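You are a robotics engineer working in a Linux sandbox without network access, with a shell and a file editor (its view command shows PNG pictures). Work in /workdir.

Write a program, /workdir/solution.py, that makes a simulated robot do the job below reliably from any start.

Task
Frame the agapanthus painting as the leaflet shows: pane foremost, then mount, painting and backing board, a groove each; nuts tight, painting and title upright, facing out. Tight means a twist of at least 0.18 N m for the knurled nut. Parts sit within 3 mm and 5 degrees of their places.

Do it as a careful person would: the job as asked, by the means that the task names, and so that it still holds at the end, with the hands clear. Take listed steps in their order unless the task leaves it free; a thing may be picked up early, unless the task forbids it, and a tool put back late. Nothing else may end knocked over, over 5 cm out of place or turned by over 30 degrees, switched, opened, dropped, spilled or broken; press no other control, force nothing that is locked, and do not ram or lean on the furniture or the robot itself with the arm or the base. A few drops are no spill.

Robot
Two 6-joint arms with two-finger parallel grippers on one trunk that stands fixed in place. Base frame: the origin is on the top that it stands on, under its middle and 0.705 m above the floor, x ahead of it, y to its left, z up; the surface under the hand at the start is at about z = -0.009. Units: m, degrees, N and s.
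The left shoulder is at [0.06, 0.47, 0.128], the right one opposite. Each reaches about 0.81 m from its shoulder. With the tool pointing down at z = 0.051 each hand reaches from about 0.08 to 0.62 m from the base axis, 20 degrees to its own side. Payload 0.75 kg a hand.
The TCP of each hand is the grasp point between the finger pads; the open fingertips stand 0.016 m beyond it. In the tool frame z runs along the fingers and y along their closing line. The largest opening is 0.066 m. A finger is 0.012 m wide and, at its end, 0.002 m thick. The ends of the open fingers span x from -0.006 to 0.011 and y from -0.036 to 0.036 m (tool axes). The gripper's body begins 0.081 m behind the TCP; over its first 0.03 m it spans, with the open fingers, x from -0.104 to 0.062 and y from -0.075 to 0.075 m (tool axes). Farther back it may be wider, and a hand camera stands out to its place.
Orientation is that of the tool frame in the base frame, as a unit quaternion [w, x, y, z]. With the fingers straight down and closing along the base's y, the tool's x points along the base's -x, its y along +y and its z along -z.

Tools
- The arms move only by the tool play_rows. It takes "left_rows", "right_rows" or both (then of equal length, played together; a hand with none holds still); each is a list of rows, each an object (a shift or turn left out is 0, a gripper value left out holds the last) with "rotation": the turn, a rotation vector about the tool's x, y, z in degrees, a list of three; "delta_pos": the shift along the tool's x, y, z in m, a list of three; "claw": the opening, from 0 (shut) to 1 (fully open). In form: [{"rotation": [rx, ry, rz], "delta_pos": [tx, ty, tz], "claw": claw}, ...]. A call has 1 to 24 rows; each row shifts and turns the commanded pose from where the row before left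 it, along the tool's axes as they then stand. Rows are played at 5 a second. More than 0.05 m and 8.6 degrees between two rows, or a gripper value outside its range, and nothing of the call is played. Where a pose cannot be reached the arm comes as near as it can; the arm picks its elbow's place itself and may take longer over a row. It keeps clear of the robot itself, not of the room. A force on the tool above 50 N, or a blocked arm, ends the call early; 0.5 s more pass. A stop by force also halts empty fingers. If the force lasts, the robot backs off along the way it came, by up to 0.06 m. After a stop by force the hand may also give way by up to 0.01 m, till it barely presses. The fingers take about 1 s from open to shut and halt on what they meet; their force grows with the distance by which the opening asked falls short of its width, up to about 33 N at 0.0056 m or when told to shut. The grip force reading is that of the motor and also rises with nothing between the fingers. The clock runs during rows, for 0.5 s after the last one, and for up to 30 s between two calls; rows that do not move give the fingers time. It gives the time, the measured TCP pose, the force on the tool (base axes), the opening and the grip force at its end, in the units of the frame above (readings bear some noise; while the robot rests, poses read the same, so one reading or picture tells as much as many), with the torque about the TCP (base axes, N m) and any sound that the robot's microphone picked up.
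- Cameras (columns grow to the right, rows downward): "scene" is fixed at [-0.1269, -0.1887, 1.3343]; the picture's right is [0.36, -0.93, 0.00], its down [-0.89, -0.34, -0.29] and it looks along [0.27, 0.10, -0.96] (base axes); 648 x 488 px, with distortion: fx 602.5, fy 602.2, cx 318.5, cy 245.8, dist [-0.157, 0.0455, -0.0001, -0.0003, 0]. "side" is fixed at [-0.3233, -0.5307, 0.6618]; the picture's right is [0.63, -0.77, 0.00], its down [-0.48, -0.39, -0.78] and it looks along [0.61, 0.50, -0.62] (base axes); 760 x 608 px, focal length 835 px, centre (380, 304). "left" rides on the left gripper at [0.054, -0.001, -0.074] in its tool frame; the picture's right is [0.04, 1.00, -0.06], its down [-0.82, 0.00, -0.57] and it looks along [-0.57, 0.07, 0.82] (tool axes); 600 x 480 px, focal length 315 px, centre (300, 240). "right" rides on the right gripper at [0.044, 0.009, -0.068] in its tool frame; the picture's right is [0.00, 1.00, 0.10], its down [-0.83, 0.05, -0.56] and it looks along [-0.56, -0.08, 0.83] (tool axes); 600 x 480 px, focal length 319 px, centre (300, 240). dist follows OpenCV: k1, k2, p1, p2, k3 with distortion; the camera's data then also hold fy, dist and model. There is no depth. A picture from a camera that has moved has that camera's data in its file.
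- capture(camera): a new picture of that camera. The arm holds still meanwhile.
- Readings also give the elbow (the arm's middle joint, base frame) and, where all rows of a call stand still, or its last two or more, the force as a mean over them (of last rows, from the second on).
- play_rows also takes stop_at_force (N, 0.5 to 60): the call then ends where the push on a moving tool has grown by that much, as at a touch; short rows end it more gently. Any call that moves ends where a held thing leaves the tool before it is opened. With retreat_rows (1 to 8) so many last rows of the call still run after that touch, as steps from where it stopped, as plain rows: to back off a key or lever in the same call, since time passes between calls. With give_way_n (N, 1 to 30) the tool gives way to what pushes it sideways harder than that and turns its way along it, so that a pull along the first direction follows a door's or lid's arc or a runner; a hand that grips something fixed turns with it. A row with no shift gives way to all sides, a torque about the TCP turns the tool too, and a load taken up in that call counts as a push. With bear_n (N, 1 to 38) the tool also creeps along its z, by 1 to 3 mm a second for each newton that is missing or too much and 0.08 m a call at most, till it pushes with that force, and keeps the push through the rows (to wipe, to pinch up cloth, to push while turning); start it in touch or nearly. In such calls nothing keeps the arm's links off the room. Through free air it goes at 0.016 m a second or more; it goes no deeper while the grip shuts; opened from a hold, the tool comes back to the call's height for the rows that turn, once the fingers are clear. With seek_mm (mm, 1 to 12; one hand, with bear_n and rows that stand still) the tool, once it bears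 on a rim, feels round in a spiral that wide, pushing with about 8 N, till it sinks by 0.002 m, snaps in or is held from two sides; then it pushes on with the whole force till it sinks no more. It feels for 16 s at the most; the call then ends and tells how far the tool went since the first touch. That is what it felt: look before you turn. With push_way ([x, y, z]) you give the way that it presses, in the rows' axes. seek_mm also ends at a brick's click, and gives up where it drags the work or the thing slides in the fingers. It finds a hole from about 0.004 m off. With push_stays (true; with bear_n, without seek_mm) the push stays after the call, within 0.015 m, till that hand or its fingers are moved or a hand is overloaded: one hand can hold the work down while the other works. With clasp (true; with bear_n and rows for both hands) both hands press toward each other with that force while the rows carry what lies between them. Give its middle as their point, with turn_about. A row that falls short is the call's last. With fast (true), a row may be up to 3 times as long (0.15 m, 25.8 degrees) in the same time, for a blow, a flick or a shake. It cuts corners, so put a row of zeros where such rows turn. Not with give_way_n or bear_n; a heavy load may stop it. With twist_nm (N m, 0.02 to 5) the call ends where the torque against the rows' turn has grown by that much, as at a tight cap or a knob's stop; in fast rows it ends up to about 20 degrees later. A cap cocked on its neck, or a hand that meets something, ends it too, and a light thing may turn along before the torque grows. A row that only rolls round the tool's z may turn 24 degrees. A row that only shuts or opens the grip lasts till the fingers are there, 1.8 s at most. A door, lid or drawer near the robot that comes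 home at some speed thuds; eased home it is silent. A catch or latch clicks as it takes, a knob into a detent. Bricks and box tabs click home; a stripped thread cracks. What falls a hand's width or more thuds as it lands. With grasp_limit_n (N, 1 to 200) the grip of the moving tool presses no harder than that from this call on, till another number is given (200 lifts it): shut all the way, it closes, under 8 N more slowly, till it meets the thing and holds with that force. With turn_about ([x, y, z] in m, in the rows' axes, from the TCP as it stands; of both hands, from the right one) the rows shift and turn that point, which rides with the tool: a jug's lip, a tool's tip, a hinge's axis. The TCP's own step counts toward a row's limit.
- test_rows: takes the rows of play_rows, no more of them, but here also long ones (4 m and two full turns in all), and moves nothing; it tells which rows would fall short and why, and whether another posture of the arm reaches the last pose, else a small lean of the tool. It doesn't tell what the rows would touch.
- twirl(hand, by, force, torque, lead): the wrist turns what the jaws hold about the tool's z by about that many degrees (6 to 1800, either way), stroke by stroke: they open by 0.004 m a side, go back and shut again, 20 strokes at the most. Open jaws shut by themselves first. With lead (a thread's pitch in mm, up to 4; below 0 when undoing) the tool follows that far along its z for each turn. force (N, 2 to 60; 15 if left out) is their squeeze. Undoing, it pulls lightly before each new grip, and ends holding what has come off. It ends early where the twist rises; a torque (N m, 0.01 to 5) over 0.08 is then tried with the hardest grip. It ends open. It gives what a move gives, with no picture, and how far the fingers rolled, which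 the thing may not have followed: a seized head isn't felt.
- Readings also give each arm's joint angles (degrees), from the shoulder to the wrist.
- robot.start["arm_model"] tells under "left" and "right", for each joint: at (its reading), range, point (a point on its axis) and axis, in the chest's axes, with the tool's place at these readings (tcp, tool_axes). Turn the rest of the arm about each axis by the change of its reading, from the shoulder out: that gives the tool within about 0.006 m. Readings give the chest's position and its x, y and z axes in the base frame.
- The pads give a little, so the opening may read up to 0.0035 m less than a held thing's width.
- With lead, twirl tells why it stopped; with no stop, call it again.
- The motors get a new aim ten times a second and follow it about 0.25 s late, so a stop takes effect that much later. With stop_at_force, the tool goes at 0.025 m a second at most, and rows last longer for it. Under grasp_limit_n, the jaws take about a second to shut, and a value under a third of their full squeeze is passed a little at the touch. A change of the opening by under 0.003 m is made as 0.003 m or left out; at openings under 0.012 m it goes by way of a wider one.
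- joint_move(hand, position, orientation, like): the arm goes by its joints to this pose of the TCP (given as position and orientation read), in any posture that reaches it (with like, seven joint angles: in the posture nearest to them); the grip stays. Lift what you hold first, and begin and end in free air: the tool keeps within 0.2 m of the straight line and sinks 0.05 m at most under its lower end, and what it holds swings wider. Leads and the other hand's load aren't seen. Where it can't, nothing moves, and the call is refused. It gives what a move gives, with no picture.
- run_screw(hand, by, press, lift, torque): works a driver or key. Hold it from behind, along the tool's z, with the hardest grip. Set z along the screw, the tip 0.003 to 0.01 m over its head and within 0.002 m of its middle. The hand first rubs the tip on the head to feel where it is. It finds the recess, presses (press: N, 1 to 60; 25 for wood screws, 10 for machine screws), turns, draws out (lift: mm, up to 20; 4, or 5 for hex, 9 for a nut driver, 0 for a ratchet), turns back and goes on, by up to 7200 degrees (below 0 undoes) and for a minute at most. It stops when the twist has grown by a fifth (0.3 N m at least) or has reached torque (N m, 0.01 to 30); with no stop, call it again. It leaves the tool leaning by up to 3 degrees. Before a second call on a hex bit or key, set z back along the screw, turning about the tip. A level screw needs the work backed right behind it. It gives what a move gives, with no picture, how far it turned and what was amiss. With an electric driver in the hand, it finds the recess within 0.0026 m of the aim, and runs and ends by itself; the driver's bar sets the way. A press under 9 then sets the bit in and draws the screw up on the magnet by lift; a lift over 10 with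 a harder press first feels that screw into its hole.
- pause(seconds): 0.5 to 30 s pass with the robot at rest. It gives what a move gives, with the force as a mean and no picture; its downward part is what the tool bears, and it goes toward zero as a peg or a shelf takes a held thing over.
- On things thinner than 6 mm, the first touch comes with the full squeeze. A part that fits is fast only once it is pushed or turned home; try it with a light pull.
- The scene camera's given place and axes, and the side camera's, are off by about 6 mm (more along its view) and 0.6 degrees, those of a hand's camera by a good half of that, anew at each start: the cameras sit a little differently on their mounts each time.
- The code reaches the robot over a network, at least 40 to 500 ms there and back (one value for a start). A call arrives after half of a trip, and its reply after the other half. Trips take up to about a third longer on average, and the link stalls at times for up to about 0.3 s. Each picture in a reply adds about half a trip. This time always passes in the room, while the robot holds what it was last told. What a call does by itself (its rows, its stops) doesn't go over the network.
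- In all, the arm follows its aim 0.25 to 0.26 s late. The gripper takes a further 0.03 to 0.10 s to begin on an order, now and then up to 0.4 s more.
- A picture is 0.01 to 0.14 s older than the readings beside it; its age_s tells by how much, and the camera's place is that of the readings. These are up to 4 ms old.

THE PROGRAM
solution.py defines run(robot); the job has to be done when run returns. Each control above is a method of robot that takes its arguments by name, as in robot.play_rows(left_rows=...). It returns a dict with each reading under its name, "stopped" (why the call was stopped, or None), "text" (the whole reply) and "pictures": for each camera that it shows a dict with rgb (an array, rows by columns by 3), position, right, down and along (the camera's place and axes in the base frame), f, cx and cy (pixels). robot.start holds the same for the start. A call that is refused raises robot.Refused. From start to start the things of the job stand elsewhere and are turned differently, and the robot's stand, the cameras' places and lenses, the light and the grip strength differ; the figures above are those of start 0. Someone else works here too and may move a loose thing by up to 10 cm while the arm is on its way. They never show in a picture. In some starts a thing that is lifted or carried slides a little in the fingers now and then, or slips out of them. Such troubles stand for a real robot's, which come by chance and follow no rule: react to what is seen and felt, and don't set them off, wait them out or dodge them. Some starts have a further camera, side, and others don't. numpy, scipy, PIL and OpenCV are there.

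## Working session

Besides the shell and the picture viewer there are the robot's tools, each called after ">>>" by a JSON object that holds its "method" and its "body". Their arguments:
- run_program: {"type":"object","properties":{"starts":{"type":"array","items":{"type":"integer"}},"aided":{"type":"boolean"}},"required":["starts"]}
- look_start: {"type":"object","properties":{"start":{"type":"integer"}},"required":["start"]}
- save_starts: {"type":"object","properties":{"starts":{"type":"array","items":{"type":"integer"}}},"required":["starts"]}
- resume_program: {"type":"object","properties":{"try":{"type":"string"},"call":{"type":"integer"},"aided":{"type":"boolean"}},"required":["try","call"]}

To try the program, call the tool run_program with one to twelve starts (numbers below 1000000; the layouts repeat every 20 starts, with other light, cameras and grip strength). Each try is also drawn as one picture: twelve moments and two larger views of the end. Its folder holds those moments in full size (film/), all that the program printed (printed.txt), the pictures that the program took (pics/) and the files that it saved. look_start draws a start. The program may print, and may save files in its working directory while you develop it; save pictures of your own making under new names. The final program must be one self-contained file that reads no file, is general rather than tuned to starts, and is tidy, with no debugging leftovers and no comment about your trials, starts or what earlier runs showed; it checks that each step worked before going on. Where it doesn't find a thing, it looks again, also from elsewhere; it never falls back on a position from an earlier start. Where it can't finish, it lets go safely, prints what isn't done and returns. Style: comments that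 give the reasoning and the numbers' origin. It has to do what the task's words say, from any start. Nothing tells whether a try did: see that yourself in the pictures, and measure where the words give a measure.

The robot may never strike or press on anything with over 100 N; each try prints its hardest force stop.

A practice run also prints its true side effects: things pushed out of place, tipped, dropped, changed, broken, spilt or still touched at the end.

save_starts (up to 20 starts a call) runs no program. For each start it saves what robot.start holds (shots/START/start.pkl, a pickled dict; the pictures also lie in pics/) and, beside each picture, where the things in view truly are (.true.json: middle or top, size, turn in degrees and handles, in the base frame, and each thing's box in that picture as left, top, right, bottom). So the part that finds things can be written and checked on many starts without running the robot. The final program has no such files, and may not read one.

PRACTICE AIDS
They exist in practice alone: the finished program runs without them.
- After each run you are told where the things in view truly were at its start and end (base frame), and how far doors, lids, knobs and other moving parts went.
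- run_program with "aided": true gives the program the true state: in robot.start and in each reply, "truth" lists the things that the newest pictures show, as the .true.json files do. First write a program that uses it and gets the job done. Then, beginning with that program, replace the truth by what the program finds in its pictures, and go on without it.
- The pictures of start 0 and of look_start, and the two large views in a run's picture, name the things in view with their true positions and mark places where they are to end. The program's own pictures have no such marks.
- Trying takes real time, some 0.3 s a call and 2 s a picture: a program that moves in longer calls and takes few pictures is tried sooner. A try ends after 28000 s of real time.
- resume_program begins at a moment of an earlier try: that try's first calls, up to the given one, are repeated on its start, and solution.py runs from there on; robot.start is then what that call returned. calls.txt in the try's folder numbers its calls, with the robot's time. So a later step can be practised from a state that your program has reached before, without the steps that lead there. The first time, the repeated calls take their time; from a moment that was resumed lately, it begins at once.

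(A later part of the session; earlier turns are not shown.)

```bash
cd /workdir && cat src/a_geo.py src/b_parts.py src/c_estimate.py
```

```text
"""Frame the agapanthus painting with two soft-jointed arms.

The grooves leave about 1 mm of play, while the arms are read some degrees wrong and stick
and slip by millimetres. So the program
  * keeps one estimate (a Kalman filter) of the parts' places and of the arms' and cameras'
    errors, and feeds it by fitting the parts' edges to every picture,
  * lets the idle hand's camera watch each part just before it goes in, and
  * closes the loop on the joint readings before every touch.
The parts go in as the task lists them: pane, mount, painting, backing board, rail, nuts, title.

Lengths are in metres and angles in radians, unless a table says mm. A pose is a 4 x 4 matrix.
"""
import itertools

import cv2
import numpy as np
from numpy.linalg import inv, norm
from scipy.spatial.transform import Rotation

MM = 1e-3
DEG = np.pi / 180
X, Y, Z = 0, 1, 2
UP = np.array([0.0, 0.0, 1.0])
SIDE = {'left': 1, 'right': -1}


class Trouble(Exception):
    """A step did not work out; the text tells what was seen or felt."""


# ------------------------------------------------------------------------------- geometry

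def shift(x=0.0, y=0.0, z=0.0):
    pose = np.eye(4)
    pose[:3, 3] = x, y, z
    return pose


def turn(axis, angle):
    """The turn about one axis; an array of angles gives an array of poses."""
    i, j = (axis + 1) % 3, (axis + 2) % 3
    pose = np.zeros(np.shape(angle) + (4, 4))
    pose[..., axis, axis] = pose[..., 3, 3] = 1
    pose[..., i, i] = pose[..., j, j] = np.cos(angle)
    pose[..., j, i] = np.sin(angle)
    pose[..., i, j] = -pose[..., j, i]
    return pose


def from_vector(vector):
    """The pose for six numbers: a shift and a rotation vector."""
    vector = np.array(vector, float)
    pose = np.zeros(vector.shape[:-1] + (4, 4))
    pose[..., :3, :3] = Rotation.from_rotvec(vector[..., 3:]).as_matrix()
    pose[..., :3, 3] = vector[..., :3]
    pose[..., 3, 3] = 1
    return pose


def to_vector(pose):
    rotation = Rotation.from_matrix(np.array(pose[..., :3, :3])).as_rotvec()
    return np.concatenate([pose[..., :3, 3], rotation], -1)


def carry(pose, points):
    """Points given in a pose's own axes, in the axes that the pose is given in."""
    points = np.asarray(points, float)
    offset = pose[..., None, :3, 3] if pose.ndim > 2 and points.ndim > 1 else pose[..., :3, 3]
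    return points @ np.swapaxes(pose[..., :3, :3], -1, -2) + offset


def heading(pose):
    return np.arctan2(pose[..., Y, X], pose[..., X, X])


def lean(pose):
    return np.arccos(np.clip(pose[Z, Z], -1, 1))


def upright(pose):
    return shift(*pose[:3, 3]) @ turn(Z, heading(pose))


def ramp(value, start, end):
    return np.clip((value - start) / (end - start), 0, 1)


def wrap(angle):
    return (angle + np.pi) % (2 * np.pi) - np.pi


def pointing_down(yaw, tilt=0.0):
    """Tool axes with the camera's side toward yaw and the fingers leaning that way by tilt."""
    return turn(Z, yaw) @ turn(Y, -tilt) @ turn(X, np.pi)


def between(start, end, step):
    """Poses on the straight way from start (left out) to end; 0.2 m of lever count a turn."""
    way = to_vector(inv(start) @ end)
    count = int(max(norm(way[:3]), 0.2 * norm(way[3:])) / step) + 1
    return start @ from_vector(np.arange(1, count + 1)[:, None] / count * way)


# ----------------------------------------------------------------------------- kinematics
# Link lengths as robot.start["arm_model"] gives them. Of the seven angles read, the third is
# a dummy, and the left arm counts its three rolling joints the other way round.

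UPPER_ARM = (0.05955, 0.0, 0.3)
FOREARM = 0.3
HAND = 0.1997
# Some degrees inside the joints' ranges, and off the stretched elbow and the straight wrist,
# where the robot would choose another posture for the same row.
JOINT_LOW = np.array([-150, -98, 24, -168, 12, -171]) * DEG
JOINT_HIGH = np.array([150, 67, 165, 168, 123, 171]) * DEG
MAX_OPENING = 0.066
FINGERTIP = 0.0155          # beyond the TCP
PAD_MIDDLE = 0.0025         # along the tool's x: the fingers' ends span -6 to 11 mm


def shoulder(side):
    return np.array([0.06, 0.47 * SIDE[side], 0.128])


def links(side, q):
    """Poses of the upper arm, the forearm and the tool at joint angles q (..., 6)."""
    upper = shift(*shoulder(side)) @ turn(Z, q[..., 0]) @ turn(Y, q[..., 1])
    fore = upper @ shift(*UPPER_ARM) @ turn(Y, q[..., 2])
    wrist = turn(Z, q[..., 3]) @ turn(Y, q[..., 4]) @ turn(Z, q[..., 5])
    return upper, fore, fore @ shift(z=FOREARM) @ wrist @ shift(z=HAND)


def tool_at(side, q):
    return links(side, q)[2]


def joints_for(side, tool):
    """Joint angles (elbow up, wrist bent down) for tool poses; joint_room tells the reach."""
    wrist = tool[..., :3, 3] - HAND * tool[..., :3, Z] - shoulder(side)
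    upper, crank = norm(UPPER_ARM), np.arctan2(UPPER_ARM[X], UPPER_ARM[Z])
    cosine = ((wrist ** 2).sum(-1) - upper ** 2 - FOREARM ** 2) / (2 * upper * FOREARM)
    bend = np.arccos(np.clip(cosine, -1, 1)) - np.maximum(cosine - 1, 0)    # < 0: out of reach
    q0 = np.arctan2(wrist[..., Y], wrist[..., X])
    q1 = (np.arctan2(np.hypot(wrist[..., X], wrist[..., Y]), wrist[..., Z]) - crank
          - np.arctan2(FOREARM * np.sin(bend), upper + FOREARM * np.cos(bend)))
    q2 = bend + crank
    rest = np.swapaxes(turn(Z, q0) @ turn(Y, q1 + q2), -1, -2) @ tool
    return np.stack([q0, q1, q2, np.arctan2(rest[..., Y, Z], rest[..., X, Z]),
                     np.arccos(np.clip(rest[..., Z, Z], -1, 1)),
                     np.arctan2(rest[..., Z, Y], -rest[..., Z, X])], -1)


def joint_room(q):
    """The angle left to the nearest end of a joint's range, or till the block on the back
    of the hand (42 degrees off its axis, seen from the wrist) comes down on the forearm."""
    apart = np.arccos(-np.cos(42 * DEG) * np.cos(q[..., 4])
                      - np.sin(42 * DEG) * np.sin(q[..., 4]) * np.cos(q[..., 5]))
    return np.minimum(np.minimum(q - JOINT_LOW, JOINT_HIGH - q).min(-1), apart - 30 * DEG)


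def raised(q, point, side, height):
    """The posture that raises a point of the hand by the shoulder joint alone. That is the one
    move that the other joints' sticking does not spoil, and near the frame's top it is plumb."""
    lever = norm(point[:2] - shoulder(side)[:2])
    return q - np.multiply.outer(height / lever, np.eye(6)[1])


def hand_balls(opening):
    """Balls (x, y, z, radius; tool axes) that cover the gripper, the fingers first.

    The fingers are wedges that widen from the tip; their outline is measured in the hand
    cameras' pictures, the body's is from the robot's description (all in mm).
    """
    finger = [(-1, 1, 12, 3.5), (6, 1, 12, 3.5), (-2.5, 2.5, 4, 4.5), (7, 2.5, 4, 4.5),
              (-4, 4.5, -6, 6), (7.5, 4.5, -6, 6), (-6, 7, -18, 8), (8, 7, -18, 8),
              (-11, 10, -33, 11), (9, 10, -33, 11), (-19, 11, -52, 15), (11, 11, -52, 15)]
    fingers = [(x, sign * (opening / 2 / MM + y), z, radius)
               for x, y, z, radius in finger for sign in (1, -1)]
    slide = [(0, y, -88, 28) for y in (-52, -26, 0, 26, 52)]
    body = [(50, 0, -78, 20), (38, 0, -105, 26), (-83, 0, -108, 34), (-45, 0, -115, 30),
            (0, 0, -120, 40), (0, 0, -160, 40), (0, 0, -200, 42)]
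    return np.array(fingers + slide + body) * MM


TIP_BALLS, FINGER_BALLS = 16, 24
UPPER_BALLS = np.array([(0, 0, 0.17, 0.045), (0, 0, 0.23, 0.045), (0.005, 0, 0.29, 0.05)])
FORE_BALLS = np.array([(0, 0, z, radius) for z, radius in
                       ((0, 0.055), (0.06, 0.042), (0.12, 0.04), (0.18, 0.045), (0.24, 0.045))])


def arm_balls(side, q, on_tool):
    """Centres (..., n, 3) and radii (n) of the balls on the tool and those that cover the arm."""
    groups = list(zip(links(side, q), (UPPER_BALLS, FORE_BALLS, on_tool)))[::-1]
    return (np.concatenate([carry(pose, balls[:, :3]) for pose, balls in groups], -2),
            np.concatenate([balls[:, 3] for _, balls in groups]))


# ---------------------------------------------------------------------------------- parts
# The kit's proportions in mm, measured by fitting edges in many views. The whole kit comes
# a little larger or smaller, across and in height apart; the estimate finds those two factors.
# A part's own X runs along its length, its front looks toward -Y, and Z = 0 is its underside.

BASE_TOP = 21.45
POST_X, POST_Y, POST_TOP = (69.1, 92.0), (-15.3, 20.5), 131.9
GROOVE_END = 75.9
GROOVE_Y = {'pane': -7.9, 'mount': -0.9, 'painting': 6.1, 'backing board': 13.1}
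SILL_TOP, GROOVE_FLOOR = 31.0, 32.3
STUD_X, STUD_Y, STUD_TOP = 82.7, 2.6, 161.2
TITLE_Y, TITLE_FLOOR = -31.9, 13.5
SHEET_X, SHEET_TOP = 75.0, 105.0
TITLE_X, TITLE_TOP = 28.0, 24.0
HALF_THICKNESS = 1.5
RAIL_X, RAIL_Y, RAIL_TOP = 92.1, 18.0, 18.0
NUT_RADIUS, NUT_TOP = 12.45, 18.0
LEAD_IN = 5.4               # so far a nut slips over its stud before the thread begins
RACK_TOP, RACK_SLOT_Y, RACK_FLOOR = 19.55, 45.3, 5.0
HOLDER_TOP, HOLDER_FLOOR = 11.75, 4.0
FOOT = 0.6                  # so much of a standing part's side is lost in the table's cover


def outline(xs, ys, z):
    corners = [(xs[0], ys[0], z), (xs[1], ys[0], z), (xs[1], ys[1], z), (xs[0], ys[1], z)]
    return list(zip(corners, corners[1:] + corners[:1]))


def uprights(xs, ys, zs):
    return [((x, y, zs[0]), (x, y, zs[1])) for x in xs for y in ys]


def block(xs, ys, zs):
    return outline(xs, ys, zs[0]) + outline(xs, ys, zs[1]) + uprights(xs, ys, zs)


def ring(x, y, z, radius, count=8):
    """A polygon whose sides touch the circle at their middles, where they are sampled."""
    radius = radius / np.cos(np.pi / count)
    corners = [(x + radius * np.cos(angle), y + radius * np.sin(angle), z)
               for angle in np.linspace(0, 2 * np.pi, count + 1)]
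    return list(zip(corners, corners[1:]))


def both(half):
    return -half, half


class Shape:
    """Edges to look for, boxes (x range, y range, z range) that hide and collide, and upright
    cylinders (x, y, radius, z range), whose edges depend on where they are seen from."""

    def __init__(self, edges, boxes, cylinders=(), clear=False):
        self.edges = np.array(edges, float) * MM
        self.boxes = np.sort(np.array(boxes, float), -1).swapaxes(1, 2) * MM
        self.low, self.high = self.boxes[:, 0].min(0), self.boxes[:, 1].max(0)
        self.cylinders, self.clear = cylinders, clear

    def edges_from(self, eye):
        sides = []
        for (x, y, radius, zs), sign in itertools.product(self.cylinders, (1, -1)):
            way = eye[:2] / MM - (x, y)
            angle = np.arctan2(way[Y], way[X]) + sign * np.arccos(min(radius / norm(way), 1))
            sides += uprights([x + radius * np.cos(angle)], [y + radius * np.sin(angle)], zs)
        return np.vstack([self.edges, np.reshape(sides, (-1, 2, 3)) * MM])


class NutShape(Shape):
    """A knurled head on a collar. It glitters, so only its outline counts."""

    HEIGHTS, RADII = (0.2, 3.7, 4.6, 14.8, 16.9, NUT_TOP), (8.0, 8.0, 12.2, 12.2, 8.7, 3.0)

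    def __init__(self):
        rims = [edge for z, radius in zip(self.HEIGHTS, self.RADII)
                for edge in ring(0, 0, z, radius, 16)]
        super().__init__(rims, [(both(NUT_RADIUS), both(NUT_RADIUS), (0, NUT_TOP))],
                         [(0, 0, self.RADII[0], self.HEIGHTS[:2]),
                          (0, 0, NUT_RADIUS, self.HEIGHTS[2:4])])

    def resting(self, tilt, size):
        """Its pose, tilted so on the table, from the point below its middle."""
        heights, middle = np.array(self.HEIGHTS) * size[Z] * MM, NUT_TOP / 2 * size[Z] * MM
        depths = (middle - heights) * np.cos(tilt) + np.array(self.RADII) * MM * np.sin(tilt)
        return shift(z=depths.max()) @ turn(Y, tilt) @ shift(z=-middle)

    def edges_from(self, eye):
        edges = super().edges_from(eye)
        ways = edges.mean(1) - eye
        steps = np.linspace(-25, 25, 100)[:, None, None]
        passed = edges.mean(1) / MM + steps * ways / norm(ways, axis=1, keepdims=True)
        radii = np.interp(passed[..., Z], self.HEIGHTS, self.RADII, 0, 0)
        return edges[(norm(passed[..., :2], axis=2) > radii - 0.1).all(0)]


def frame_shape():
    base = both(110), both(47.5), (FOOT, BASE_TOP)
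    sill = both(POST_X[0]), POST_Y, (BASE_TOP, SILL_TOP)
    lip = both(POST_X[0]), (POST_Y[0], -10.9), (BASE_TOP, 38.0)
    boxes = [base, sill, lip]
    edges = block(*base) + outline(both(28.9), (TITLE_Y - 2.1, TITLE_Y + 2.1), BASE_TOP)
    edges += outline(both(POST_X[1]), POST_Y, BASE_TOP)
    edges += [((-POST_X[0], y, z), (POST_X[0], y, z))
              for y, z in ((POST_Y[1], SILL_TOP), (lip[Y][0], lip[Z][1]), (lip[Y][1], lip[Z][1]))]
    for end in (1, -1):
        inner, outer, bottom = end * POST_X[0], end * POST_X[1], end * GROOVE_END
        stud = end * STUD_X
        boxes += [((inner, outer), POST_Y, (BASE_TOP, POST_TOP)),
                  ((stud - 2, stud + 2), (STUD_Y - 2, STUD_Y + 2), (POST_TOP, STUD_TOP))]
        edges += uprights((inner, outer), POST_Y, (lip[Z][1], POST_TOP))
        edges += outline((inner, outer), POST_Y, POST_TOP)[:3]
        for y in GROOVE_Y.values():
            edges += [((bottom, y - 2.85, POST_TOP), (bottom, y + 2.85, POST_TOP))]
            edges += uprights([inner], (y - 1.8, y + 1.8), (43, POST_TOP - 12))
    return Shape(edges, boxes, [(x, STUD_Y, 2.9, (POST_TOP, STUD_TOP - 1)) for x in both(STUD_X)])


def stand_shape(half_x, half_y, top, screw_x, slots=()):
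    """A rack or the title's holder: a slotted board with two screw heads."""
    board = both(half_x), both(half_y), (FOOT, top)
    edges = block(*board) + [edge for x in both(screw_x) for edge in ring(x, 0, top + 1.1, 2.9)]
    for y in slots:
        edges += outline(both(77.8), (y - 2.7, y + 2.7), top)
    return Shape(edges, [board])


def plate_shape(half_x, top, clear=False):
    plate = both(half_x), both(HALF_THICKNESS), (0, top)
    return Shape(block(*plate), [plate], clear=clear)


def mount_shape():
    faces, window_x, window_z = both(1.25), 56.0, (17.4, 87.6)
    bars = [(both(SHEET_X), faces, zs) for zs in ((0, window_z[0]), (window_z[1], SHEET_TOP))]
    bars += [((end * window_x, end * SHEET_X), faces, (0, SHEET_TOP)) for end in (1, -1)]
    edges = block(both(SHEET_X), faces, (0, SHEET_TOP)) + block(both(window_x), faces, window_z)
    return Shape(edges, bars)


def rail_shape():
    bar = both(RAIL_X), both(RAIL_Y), (FOOT / 2, RAIL_TOP)
    holes = [edge for x in both(STUD_X) for edge in ring(x, 0, RAIL_TOP, 3.4)]
    return Shape(block(*bar) + holes, [bar])


RACK = stand_shape(87.1, 60.4, RACK_TOP, 60.2, both(RACK_SLOT_Y))
NUT, TITLE = NutShape(), plate_shape(TITLE_X, TITLE_TOP)
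SHAPES = {
    'frame': frame_shape(), 'left rack': RACK, 'right rack': RACK, 'rail': rail_shape(),
    'holder': stand_shape(45, 11.9, HOLDER_TOP, 38), 'mount': mount_shape(),
    'painting': plate_shape(SHEET_X, SHEET_TOP), 'backing board': plate_shape(SHEET_X, SHEET_TOP),
    'title': TITLE, 'first nut': NUT, 'second nut': NUT,
    'pane': plate_shape(SHEET_X, SHEET_TOP, clear=True),
}
RACKS = ('left rack', 'right rack')
NUTS = ('first nut', 'second nut')
LOOSE = ('frame', 'rail') + NUTS    # the racks and the holder are screwed down
SHEETS = ('pane', 'mount', 'painting', 'backing board')     # from the front to the back


# ------------------------------------------------------------------------------- estimate

def spread(shifts_mm, turns_deg):
    """Standard deviations for a pose; one number stands for all three axes."""
    return np.r_[np.broadcast_to(shifts_mm, 3) * MM, np.broadcast_to(turns_deg, 3) * DEG]


class Estimate:
    """An extended Kalman filter. Its models are functions of the state that take whole
    arrays of states, so one call gives all the derivatives."""

    PROBE = 1e-3            # standard deviations, for the derivatives

    def __init__(self):
        self.x, self.cov = np.zeros(0), np.zeros((0, 0))
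        self.size_slot = self.unknowns([0.05, 0.08])

    def unknowns(self, deviations):
        slot = slice(len(self.x), len(self.x) + len(deviations))
        self.x = np.pad(self.x, (0, len(deviations)))
        self.cov = np.pad(self.cov, (0, len(deviations)))
        self.cov[slot, slot] = np.diag(np.square(deviations))
        return slot

    def size(self, x=None):
        """The kit's scale along X, Y and Z."""
        return 1 + (self.x if x is None else x)[..., self.size_slot][..., [0, 0, 1]]

    def scaled(self, point_mm, x=None):
        """The shift to a point of the parts' tables, at the kit's true size."""
        point = self.size(x) * point_mm * MM
        return from_vector(np.concatenate([point, 0 * point], -1))

    def snapshot(self):
        return self.x.copy(), self.cov.copy()

    def restore(self, snapshot):
        self.x, self.cov = snapshot[0].copy(), snapshot[1].copy()

    def slopes(self, model):
        """A square root of the covariance, and the model's change along each of its columns."""
        values, vectors = np.linalg.eigh(self.cov)
        root = vectors * np.sqrt(np.maximum(values, 0))
        outputs = model(self.x + self.PROBE * np.vstack([0 * self.x, root.T]))
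        return root, (outputs[1:] - outputs[0]).reshape(len(root), -1).T / self.PROBE

    def modes(self, model, count):
        """The ways of changing the state by one deviation that change the model most."""
        root, slopes = self.slopes(model)
        ways = np.linalg.eigh(slopes.T @ slopes)[1][:, ::-1][:, :count]
        return root @ ways, slopes @ ways

    def absorb(self, modes, step, information):
        """Move by step along the modes, about which that much has been learnt."""
        unit = np.eye(len(step))
        self.x = self.x + modes @ step
        self.cov = self.cov - modes @ (unit - inv(unit + information)) @ modes.T

    def constrain(self, model, deviations):
        """Take in that the model's outputs are zero, within the given deviations."""
        modes, slopes = self.modes(lambda x: model(x) / deviations, len(deviations))
        information, step = slopes.T @ slopes, np.zeros(len(deviations))
        for _ in range(3):
            miss = slopes @ step - model(self.x + modes @ step) / deviations
            step = np.linalg.solve(np.eye(len(step)) + information, slopes.T @ miss)
        self.absorb(modes, step, information)

    def fade(self, slot, kept, deviations):
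        """Let these unknowns drift back toward their first spread; kept is the share that stays."""
        self.x[slot] *= kept
        self.cov[slot] *= kept
        self.cov[:, slot] *= kept
        self.cov[slot, slot] += (1 - kept ** 2) * np.diag(np.square(deviations))


class Body:
    """Anything with an uncertain pose. It rides on its parent: the table, a part or a hand."""

    def __init__(self, estimate, parent=None, base=None, deviations=(0,) * 6):
        self.estimate, self.parent = estimate, parent
        self.base = np.eye(4) if base is None else base
        self.slot, self.slack, self.pivot = estimate.unknowns(deviations), deviations, np.eye(4)

    def on_parent(self, x=None):
        return self.base @ from_vector((self.estimate.x if x is None else x)[..., self.slot])

    def pose(self, x=None):
        return self.parent.pose(x) @ self.on_parent(x) if self.parent else self.on_parent(x)

    def put(self, parent, slack, where=None, pivot=np.eye(4)):
        """Ride on parent from now on, at where(state) or else where the body is now.

        slack tells how far it may be off that place, and how far it may slip later on.
        """
        estimate, where = self.estimate, where or self.pose

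        def relative(x):
            return inv(parent.pose(x)) @ where(x)

        base = relative(estimate.x)
        root, slopes = estimate.slopes(lambda x: to_vector(inv(base) @ relative(x)))
        root[self.slot] = slopes
        estimate.x[self.slot], estimate.cov = 0, root @ root.T
        self.parent, self.base, self.slack, self.pivot = parent, base, slack, pivot
        self.loosen(slack)

    def loosen(self, deviations):
        """Allow for a chance move along and about the axes of the body's pivot."""
        axes = self.pivot[:3, :3]
        lever = np.kron(np.eye(2), axes)
        lever[:3, 3:] = np.cross(self.pivot[:3, 3], axes.T).T
        self.estimate.cov[self.slot, self.slot] += lever @ np.diag(np.square(deviations)) @ lever.T


class Thing(Body):
    """A part of the kit, or a stand. It has no parent while its place is not known."""

    def __init__(self, estimate, name):
        super().__init__(estimate)
        self.name, self.shape = name, SHAPES[name]
        self.home = None        # the slot where a plate last stood
        self.turned = 0.0       # how far a nut has been screwed on,
        self.snug = False       # and whether it has been felt to bear
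        self.troubles = 0       # how many steps with it have gone wrong

    def stretched(self, x=None):
        """Takes the points of its shape to the base frame."""
        size = self.estimate.size(x)
        return self.pose(x) * np.concatenate([size, np.ones_like(size[..., :1])], -1)[..., None, :]

    def at(self, *point_mm, x=None):
        """The pose, with this thing's axes, of a point of the parts' tables."""
        return self.pose(x) @ self.estimate.scaled(point_mm, x)

    def unleant(self):
        """Its pose without the few degrees that it may lean in a slot; a nut may lie any way."""
        return self.pose() if self.shape is NUT else upright(self.pose())

    def middle(self):
        return carry(self.stretched(), (self.shape.low + self.shape.high) / 2)
```

```bash
cd /workdir && cat src/d_vision.py
```

```text
# --------------------------------------------------------------------------------- vision

TO_LUMA_CHROMA = np.array([[0.3, 0.59, 0.11], [0.7, -0.59, -0.11], [-0.3, -0.59, 0.89]])
TO_YELLOWNESS = np.array([[20, 50, -70], [-30, 30, 0], [4, 4, 0]])
DIRECTIONS = 8              # classes of edge direction in the coarse search
MARK_SPACING = 7            # px between the samples along an edge
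GOOD_FIT = 0.55             # a right fit finds some 85 % of its edges, a wrong one under 40 %


def camera_pose(data):
    axes = Rotation.from_matrix(np.c_[data['right'], data['down'], data['along']])
    return from_vector(np.r_[data['position'], axes.as_rotvec()])


def gradient(image):
    smooth = cv2.GaussianBlur(image.astype('f'), (0, 0), 0.7)
    return [cv2.Scharr(smooth, -1, 1 - axis, axis, scale=1 / 32) for axis in (X, Y)]


def ray_hits(eye, points, boxes, reach=1.0, skin=0.2 * MM):
    """Whether the rays from eye toward the points enter a box before reach times their length."""
    way = points - eye
    way = np.where(np.abs(way) < 1e-12, 1e-12, way)[:, None]
    first, second = (boxes[:, 0] + skin - eye) / way, (boxes[:, 1] - skin - eye) / way
    enter, leave = np.minimum(first, second).max(2), np.maximum(first, second).min(2)
    return ((enter < leave) & (enter < reach) & (leave > 0)).any(1)


def best_step(score, slopes, widths, draws):
    """Cross-entropy search along whitened modes, while the score is blurred less and less."""
    random = np.random.default_rng(0)
    count = slopes.shape[-1]
    steps = random.normal(size=(draws, count)) * random.uniform(0.2, 1.5, (draws, 1))
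    metric = slopes.T @ slopes / len(slopes)
    for width in widths:
        best = steps[np.argsort(0.5 * (steps ** 2).sum(1) - score(steps, width))[:25]]
        scatter = np.linalg.cholesky(inv(metric / (0.4 * width) ** 2 + 3 * np.eye(count)))
        steps = np.repeat(best, 30, 0)
        steps = np.vstack([best, steps + random.normal(size=steps.shape) @ scatter.T])
    return best[0]


class Marks:
    """Sample points on those edges of a thing that a picture should show."""

    def __init__(self, picture, thing, others=()):
        view = picture.view(thing)
        back = inv(view)
        edges = thing.shape.edges_from(back[:3, 3])
        rays = carry(view, edges)
        rays /= norm(rays, axis=2, keepdims=True)
        lengths = picture.focal[X] * norm(rays[:, 0] - rays[:, 1], axis=1)
        spacing = MARK_SPACING * (2 if thing.shape.clear else 1)    # faint edges: average more
        counts = np.where(lengths > 1.4, np.clip(np.round(lengths / spacing - 0.3), 1, 24), 0)
        edge = np.repeat(np.arange(len(edges)), counts.astype(int))
        place = np.concatenate([(np.arange(count) + 0.7) / (count + 0.4) for count in counts])
        along = edges[edge, 1] - edges[edge, 0]
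        points = edges[edge, 0] + place[:, None] * along
        seen = carry(view, points)
        pixels = picture.project(seen)
        tangents = picture.project(carry(view, points + 1e-3 * along)) - pixels
        spans = norm(tangents, axis=1) + 1e-12
        tangents /= spans[:, None]
        normals = np.c_[-tangents[:, Y], tangents[:, X]]
        metres = seen[:, Z] / picture.focal[X]

        def on_thing(offset):
            beside = seen + np.pad(normals, ((0, 0), (0, 1))) * offset * metres[:, None]
            return ray_hits(back[:3, 3], carry(back, beside), thing.shape.boxes, np.inf, 0)

        keep = picture.shows(seen)
        weights = np.ones(len(points))
        if thing.shape is not NUT:
            keep &= ~ray_hits(back[:3, 3], points, thing.shape.boxes)
            # A crease may not show at all, and close to the outline it would be taken for that.
            crease = on_thing(0.2) & on_thing(-0.2)
            keep &= ~crease | (on_thing(2.5) & on_thing(-2.5))
            weights[crease] = 0.5
        for other in others:
            if other is not thing and not other.shape.clear:
                into = inv(picture.view(other))
                keep &= ~ray_hits(into[:3, 3], carry(into, seen), other.shape.boxes)
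        self.picture, self.thing, self.count = picture, thing, int(keep.sum())
        self.points, self.pixels, self.weights = points[keep], pixels[keep], weights[keep]
        self.tangents, self.normals, self.metres = tangents[keep], normals[keep], metres[keep]
        self.spans = np.minimum(spans * 1e3 / counts[edge], spacing)[keep]
        # A third of a pixel of noise and 0.2 mm of error in the shape; the marks of one edge
        # share their error, so that they count as three at most.
        self.noise = np.hypot(0.35, 0.2 * MM / self.metres) * (1.4 if thing.shape is NUT else 1)
        self.share = 1 / (1 + np.bincount(edge[keep], minlength=len(edges))[edge[keep]] / 3)
        middle = picture.project(carry(view, (thing.shape.low + thing.shape.high) / 2))
        self.outward = np.sign(((self.pixels - middle) * self.normals).sum(1))
        self.bleed = self.outward * (0.7 if thing.shape is NUT else 0)
        angles = np.arctan2(self.normals[:, Y], self.normals[:, X])
        self.directions = np.round(angles * DIRECTIONS / np.pi).astype(int) % DIRECTIONS

    def pixels_at(self, x):
        return self.picture.project(carry(self.picture.view(self.thing, x), self.points))

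    def offsets(self, x):
        """How far the marks move along their normals with the state x."""
        return ((self.pixels_at(x) - self.pixels) * self.normals).sum(-1)

    def across(self, slopes, offsets):
        """A picture's slopes along each mark's normal, at these offsets (px) from the mark."""
        places, total = np.linspace(-0.4, 0.4, 7 if self.thing.shape.clear else 3), 0
        for place, axis in itertools.product(places, (X, Y)):
            start = self.pixels + place * self.spans[:, None] * self.tangents
            grid = (start[:, None] + offsets[:, None] * self.normals[:, None]).astype('f')
            total = total + (cv2.remap(slopes[axis], grid, None, cv2.INTER_CUBIC)
                             * self.normals[:, axis, None, None])
        return total / len(places)

    def crossings(self, reach):
        """Where edges cross each mark's normal (px from the mark), and how strong they are."""
        offsets, shape, picture = np.arange(-reach, reach + 0.1, 0.5), self.thing.shape, self.picture
        across = self.across(picture.brass_gradient if shape is NUT else picture.gradient, offsets)
        # In units of the faintest edge that counts, in grey levels a pixel.
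        size = norm(across, axis=2) / (1.0 if shape.clear else 2.0)
        before, here, after = size[:, :-4], size[:, 2:-2], size[:, 4:]
        bulge = 2 * here - before - after
        peak = (here >= size[:, 1:-3]) & (here > size[:, 3:-1]) & (here > 1) & (bulge > 0)
        refined = offsets[2:-2] + np.clip((after - before) / np.maximum(2 * bulge, 1e-6), -0.5, 0.5)
        strength = np.where(peak, np.minimum(here, 7), 0)
        if shape is TITLE:
            # Its lettering and its slot have edges too; its outline is where the brass ends.
            fall = -self.outward[:, None] * self.across(picture.brass_gradient, offsets)[..., 0]
            fall = cv2.GaussianBlur(fall, (0, 1), 3)[:, 2:-2]
            ends = ramp(fall / np.maximum(fall.max(1, keepdims=True), 1), 0.2, 0.5)
            strength *= np.where(self.weights[:, None] < 1, 1, ends)
        return refined, strength


def joined(all_marks, *names):
    return [np.concatenate([getattr(marks, name) for marks in all_marks]) for name in names]


class Picture:
    """One camera's picture, with what the robot itself hides in it."""

    def __init__(self, data, camera, robot_balls):
        self.rgb, self.camera = np.asarray(data['rgb']), camera
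        self.focal = np.array([data['f'], data.get('fy', data['f'])])
        self.centre = np.array([data['cx'], data['cy']]) - 0.5      # pixel middles are whole
        self.distortion = data.get('dist')
        self.extent = np.array(self.rgb.shape[1::-1])
        self.gradient = gradient(self.rgb @ TO_LUMA_CHROMA.T)
        # Brass is told by its hue alone, which neither its glitter nor its shadow changes.
        self.brass_gradient = gradient(np.log(self.rgb + 12.0) @ TO_YELLOWNESS.T)
        self.edge_distances = None
        self.robot_depth = np.full(self.rgb.shape[:2], np.inf, 'f')
        centres, radii = carry(inv(camera.pose()), robot_balls[0]), robot_balls[1] + 1.5 * MM
        for index in np.argsort(-centres[:, Z]):
            centre, radius = centres[index], radii[index]
            if centre[Z] > max(radius, 0.45 * norm(centre)):
                size = int(self.focal[X] * radius * norm(centre) / centre[Z] ** 2) + 2
                middle = tuple(int(value) for value in self.project(centre))
                cv2.circle(self.robot_depth, middle, size, float(centre[Z] - radius), -1)
        # The balls are larger than the robot, which is dark grey: what is not, lies beside it.
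        logs = np.log(cv2.GaussianBlur(self.rgb.astype('f'), (0, 0), 0.8) + 12)
        covered = np.isfinite(self.robot_depth)
        logs -= np.median(logs[covered | ~covered.any()], axis=0)
        light = logs.mean(2)
        grey = (light < 0.7) & (norm(logs - light[..., None], axis=2) < 0.22)
        grey = cv2.morphologyEx(grey.astype('u1'), cv2.MORPH_OPEN, np.ones((2, 2)))
        self.robot_depth[cv2.dilate(grey, np.ones((5, 5))) == 0] = np.inf

    def view(self, thing, x=None):
        return inv(self.camera.pose(x)) @ thing.stretched(x)

    def project(self, points):
        flat = points[..., :2] / np.maximum(points[..., 2:], 0.01)
        if self.distortion is not None:
            k1, k2, p1, p2, k3 = self.distortion
            square = np.minimum((flat ** 2).sum(-1, keepdims=True), 1.0)
            skew = 2 * (p2 * flat[..., :1] + p1 * flat[..., 1:])
            flat = (flat * (1 + square * (k1 + square * (k2 + square * k3)) + skew)
                    + square * [p2, p1])
        return flat * self.focal + self.centre

    def lookup(self, pixels):
        """Rows and columns for these pixel places, and whether they lie well in the picture."""
        whole = np.round(pixels).astype(int)
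        inside = np.clip(whole, 3, self.extent - 4)
        return inside[..., Y], inside[..., X], (inside == whole).all(-1)

    def shows(self, points):
        """Whether points (camera axes) lie in the picture and are not hidden by the robot."""
        rows, columns, inside = self.lookup(self.project(points))
        return inside & (points[..., Z] > 0.03) & (points[..., Z] < self.robot_depth[rows, columns])

    def colours(self, points):
        """The colours at points of the base frame, and whether each point is in view."""
        seen = carry(inv(self.camera.pose()), points)
        rows, columns, _ = self.lookup(self.project(seen))
        return self.rgb[rows, columns].astype(float), self.shows(seen)

    def nearness(self, pixels, directions, width):
        """From 1 on an edge of the same direction to 0 far off; 0.3 where nothing can be seen."""
        if self.edge_distances is None:
            gx, gy = self.gradient
            xx, yy, xy = (gx * gx).sum(2), (gy * gy).sum(2), (gx * gy).sum(2)
            angle, strength = np.arctan2(2 * xy, xx - yy) / 2, 20 * np.sqrt(xx + yy)
            edges = cv2.Canny((strength * np.cos(angle)).astype('i2'),
                              (strength * np.sin(angle)).astype('i2'), 60, 140, L2gradient=True)
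            self.edge_distances = np.array([cv2.distanceTransform(
                ((edges == 0) | (np.cos(2 * (angle - k * np.pi / DIRECTIONS)) < 0.75)).astype('u1'),
                cv2.DIST_L2, 3) for k in range(DIRECTIONS)])
        rows, columns, inside = self.lookup(pixels)
        near = 1 / (1 + (self.edge_distances[directions, rows, columns] / width) ** 2)
        return np.where(inside & np.isinf(self.robot_depth[rows, columns]), near, 0.3)


class Look:
    """Pictures of one moment. They are fitted together, before the arms move again."""

    def __init__(self, estimate, pictures):
        self.estimate, self.pictures, self.picture = estimate, pictures, pictures[0]
        self.fits = {}          # for each thing, the share of its edges that was found

    def marks(self, things, others):
        all_marks = [Marks(picture, thing, others) for picture in self.pictures for thing in things]
        return [marks for marks in all_marks if marks.count]

    def align(self, things, others):
        """Bring things to within some pixels of their edges, if they may be farther off."""
        all_marks = self.marks(things, others)
        counts = [marks.count for marks in all_marks]
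        if sum(counts) < 8:
            return
        some = slice(None, None, 1 + sum(counts) // 400)
        modes, slopes = self.estimate.modes(lambda x: np.concatenate(
            [marks.pixels_at(x) for marks in all_marks], -2)[..., some, :], 8)
        doubt = np.sqrt(2 * (slopes ** 2).sum() / len(slopes))
        if doubt < 7:
            return
        owners = np.repeat([marks.picture for marks in all_marks], counts)[some]
        pixels, directions, weights = (
            values[some] for values in joined(all_marks, 'pixels', 'directions', 'weights'))

        def score(steps, width):
            moved, total = pixels + (steps @ slopes.T).reshape(len(steps), -1, 2), 0
            for picture in self.pictures:
                own = owners == picture
                total += 2 * picture.nearness(moved[:, own], directions[own], width) @ weights[own]
            return total

        step = best_step(score, slopes, np.geomspace(min(doubt / 2, 10), 1.4, 7), 2500)
        self.estimate.absorb(modes, step, slopes.T @ slopes / len(slopes) / 1.5 ** 2)

    def fit(self, thing, others, least=GOOD_FIT):
        """Fit a thing's edges, take the result in if enough of them are found, and tell so."""
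        before = self.estimate.snapshot()
        # From above, little else of the frame shows than the rail and the nuts on it.
        group = [thing] + [other for other in others if other.parent is thing and other.name in LOOSE]
        if not thing.shape.clear:
            self.align(group, others)
        self.fits[thing] = self.refine(self.marks(group, others))
        if not self.confirms(thing, least):
            self.estimate.restore(before)
        return self.confirms(thing, least)

    def refine(self, all_marks):
        """Move marks onto edges. Gives the share that found one, or None for too few marks."""
        estimate = self.estimate
        if sum(marks.count for marks in all_marks) < 8:
            return None
        worth, share, noise, bleed, metres = joined(all_marks, 'weights', 'share', 'noise',
                                                    'bleed', 'metres')

        def offsets(x):
            return np.concatenate([marks.offsets(x) for marks in all_marks], -1)

        # The last mode changes no state: colour bleeds, so that a nut may look larger than it is.
        modes, slopes = estimate.modes(offsets, 2 + 6 * len(all_marks))
        modes, slopes = np.pad(modes, ((0, 0), (0, 1))), np.c_[slopes, bleed]
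        doubt = norm(slopes, axis=1)
        if worth.sum() < min(4 + 2 * doubt.mean(), 14):     # a chance match is too likely
            return None
        reach = np.clip(round(3 * doubt.max()), 7, 30)
        found, strength = np.concatenate([marks.crossings(reach) for marks in all_marks], 1)
        step, index = np.zeros(slopes.shape[1]), np.arange(len(found))

        def score(steps, width):
            # A lone edge on a mark's normal is strong evidence, one among many is weak.
            blurred = cv2.GaussianBlur(strength, (0, 1), 2 * width)
            odds = np.log(0.3 + 0.7 * blurred / (strength.mean(1, keepdims=True) + 0.1))
            bins = np.round(2 * steps @ slopes.T).astype(int) + odds.shape[1] // 2
            return odds[index, bins.clip(0, odds.shape[1] - 1)] @ (worth * share ** 0.5)

        if doubt.mean() > 0.7:
            step = best_step(score, slopes, np.geomspace(max(doubt.mean() / 2, 1), 0.6, 5), 1500)
        for width in (3, 2.5, 2, 2, 1.7, 1.7):
            window = width * noise
            misses = found - (offsets(estimate.x + modes @ step) + step[-1] * bleed)[:, None]
            nearest = (np.log(strength + 1e-300) - 0.5 * (misses / window[:, None]) ** 2).argmax(1)
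            miss = np.where(strength[index, nearest] > 0, misses[index, nearest], 1e3)
            weights = worth * share / (noise * (1 + (miss / window) ** 2)) ** 2
            information = (slopes.T * weights) @ slopes
            step = np.linalg.solve(np.eye(len(step)) + information,
                                   (slopes.T * weights) @ (miss + slopes @ step))
        # From afar, neighbouring edges blur into one, so such a picture is trusted less.
        estimate.absorb(modes, step, information / max(np.median(metres) / MM, 1) ** 3)
        return np.average(np.abs(miss) < 2 * noise, weights=worth)

    def follow(self, thing, others):
        """Fit a known thing. If that goes badly it may have slipped, so it is tried afresh."""
        before = self.estimate.snapshot()
        self.fit(thing, others)
        first, after = self.fits[thing], self.estimate.snapshot()
        if first is not None and first < 0.85 and np.any(thing.slack):
            self.estimate.restore(before)
            thing.loosen(thing.slack)
            if not self.fit(thing, others, max(first + 0.12, GOOD_FIT)):
                self.estimate.restore(after)
                self.fits[thing] = first

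    def confirms(self, thing, least=GOOD_FIT):
        return (self.fits.get(thing) or 0) >= least
```

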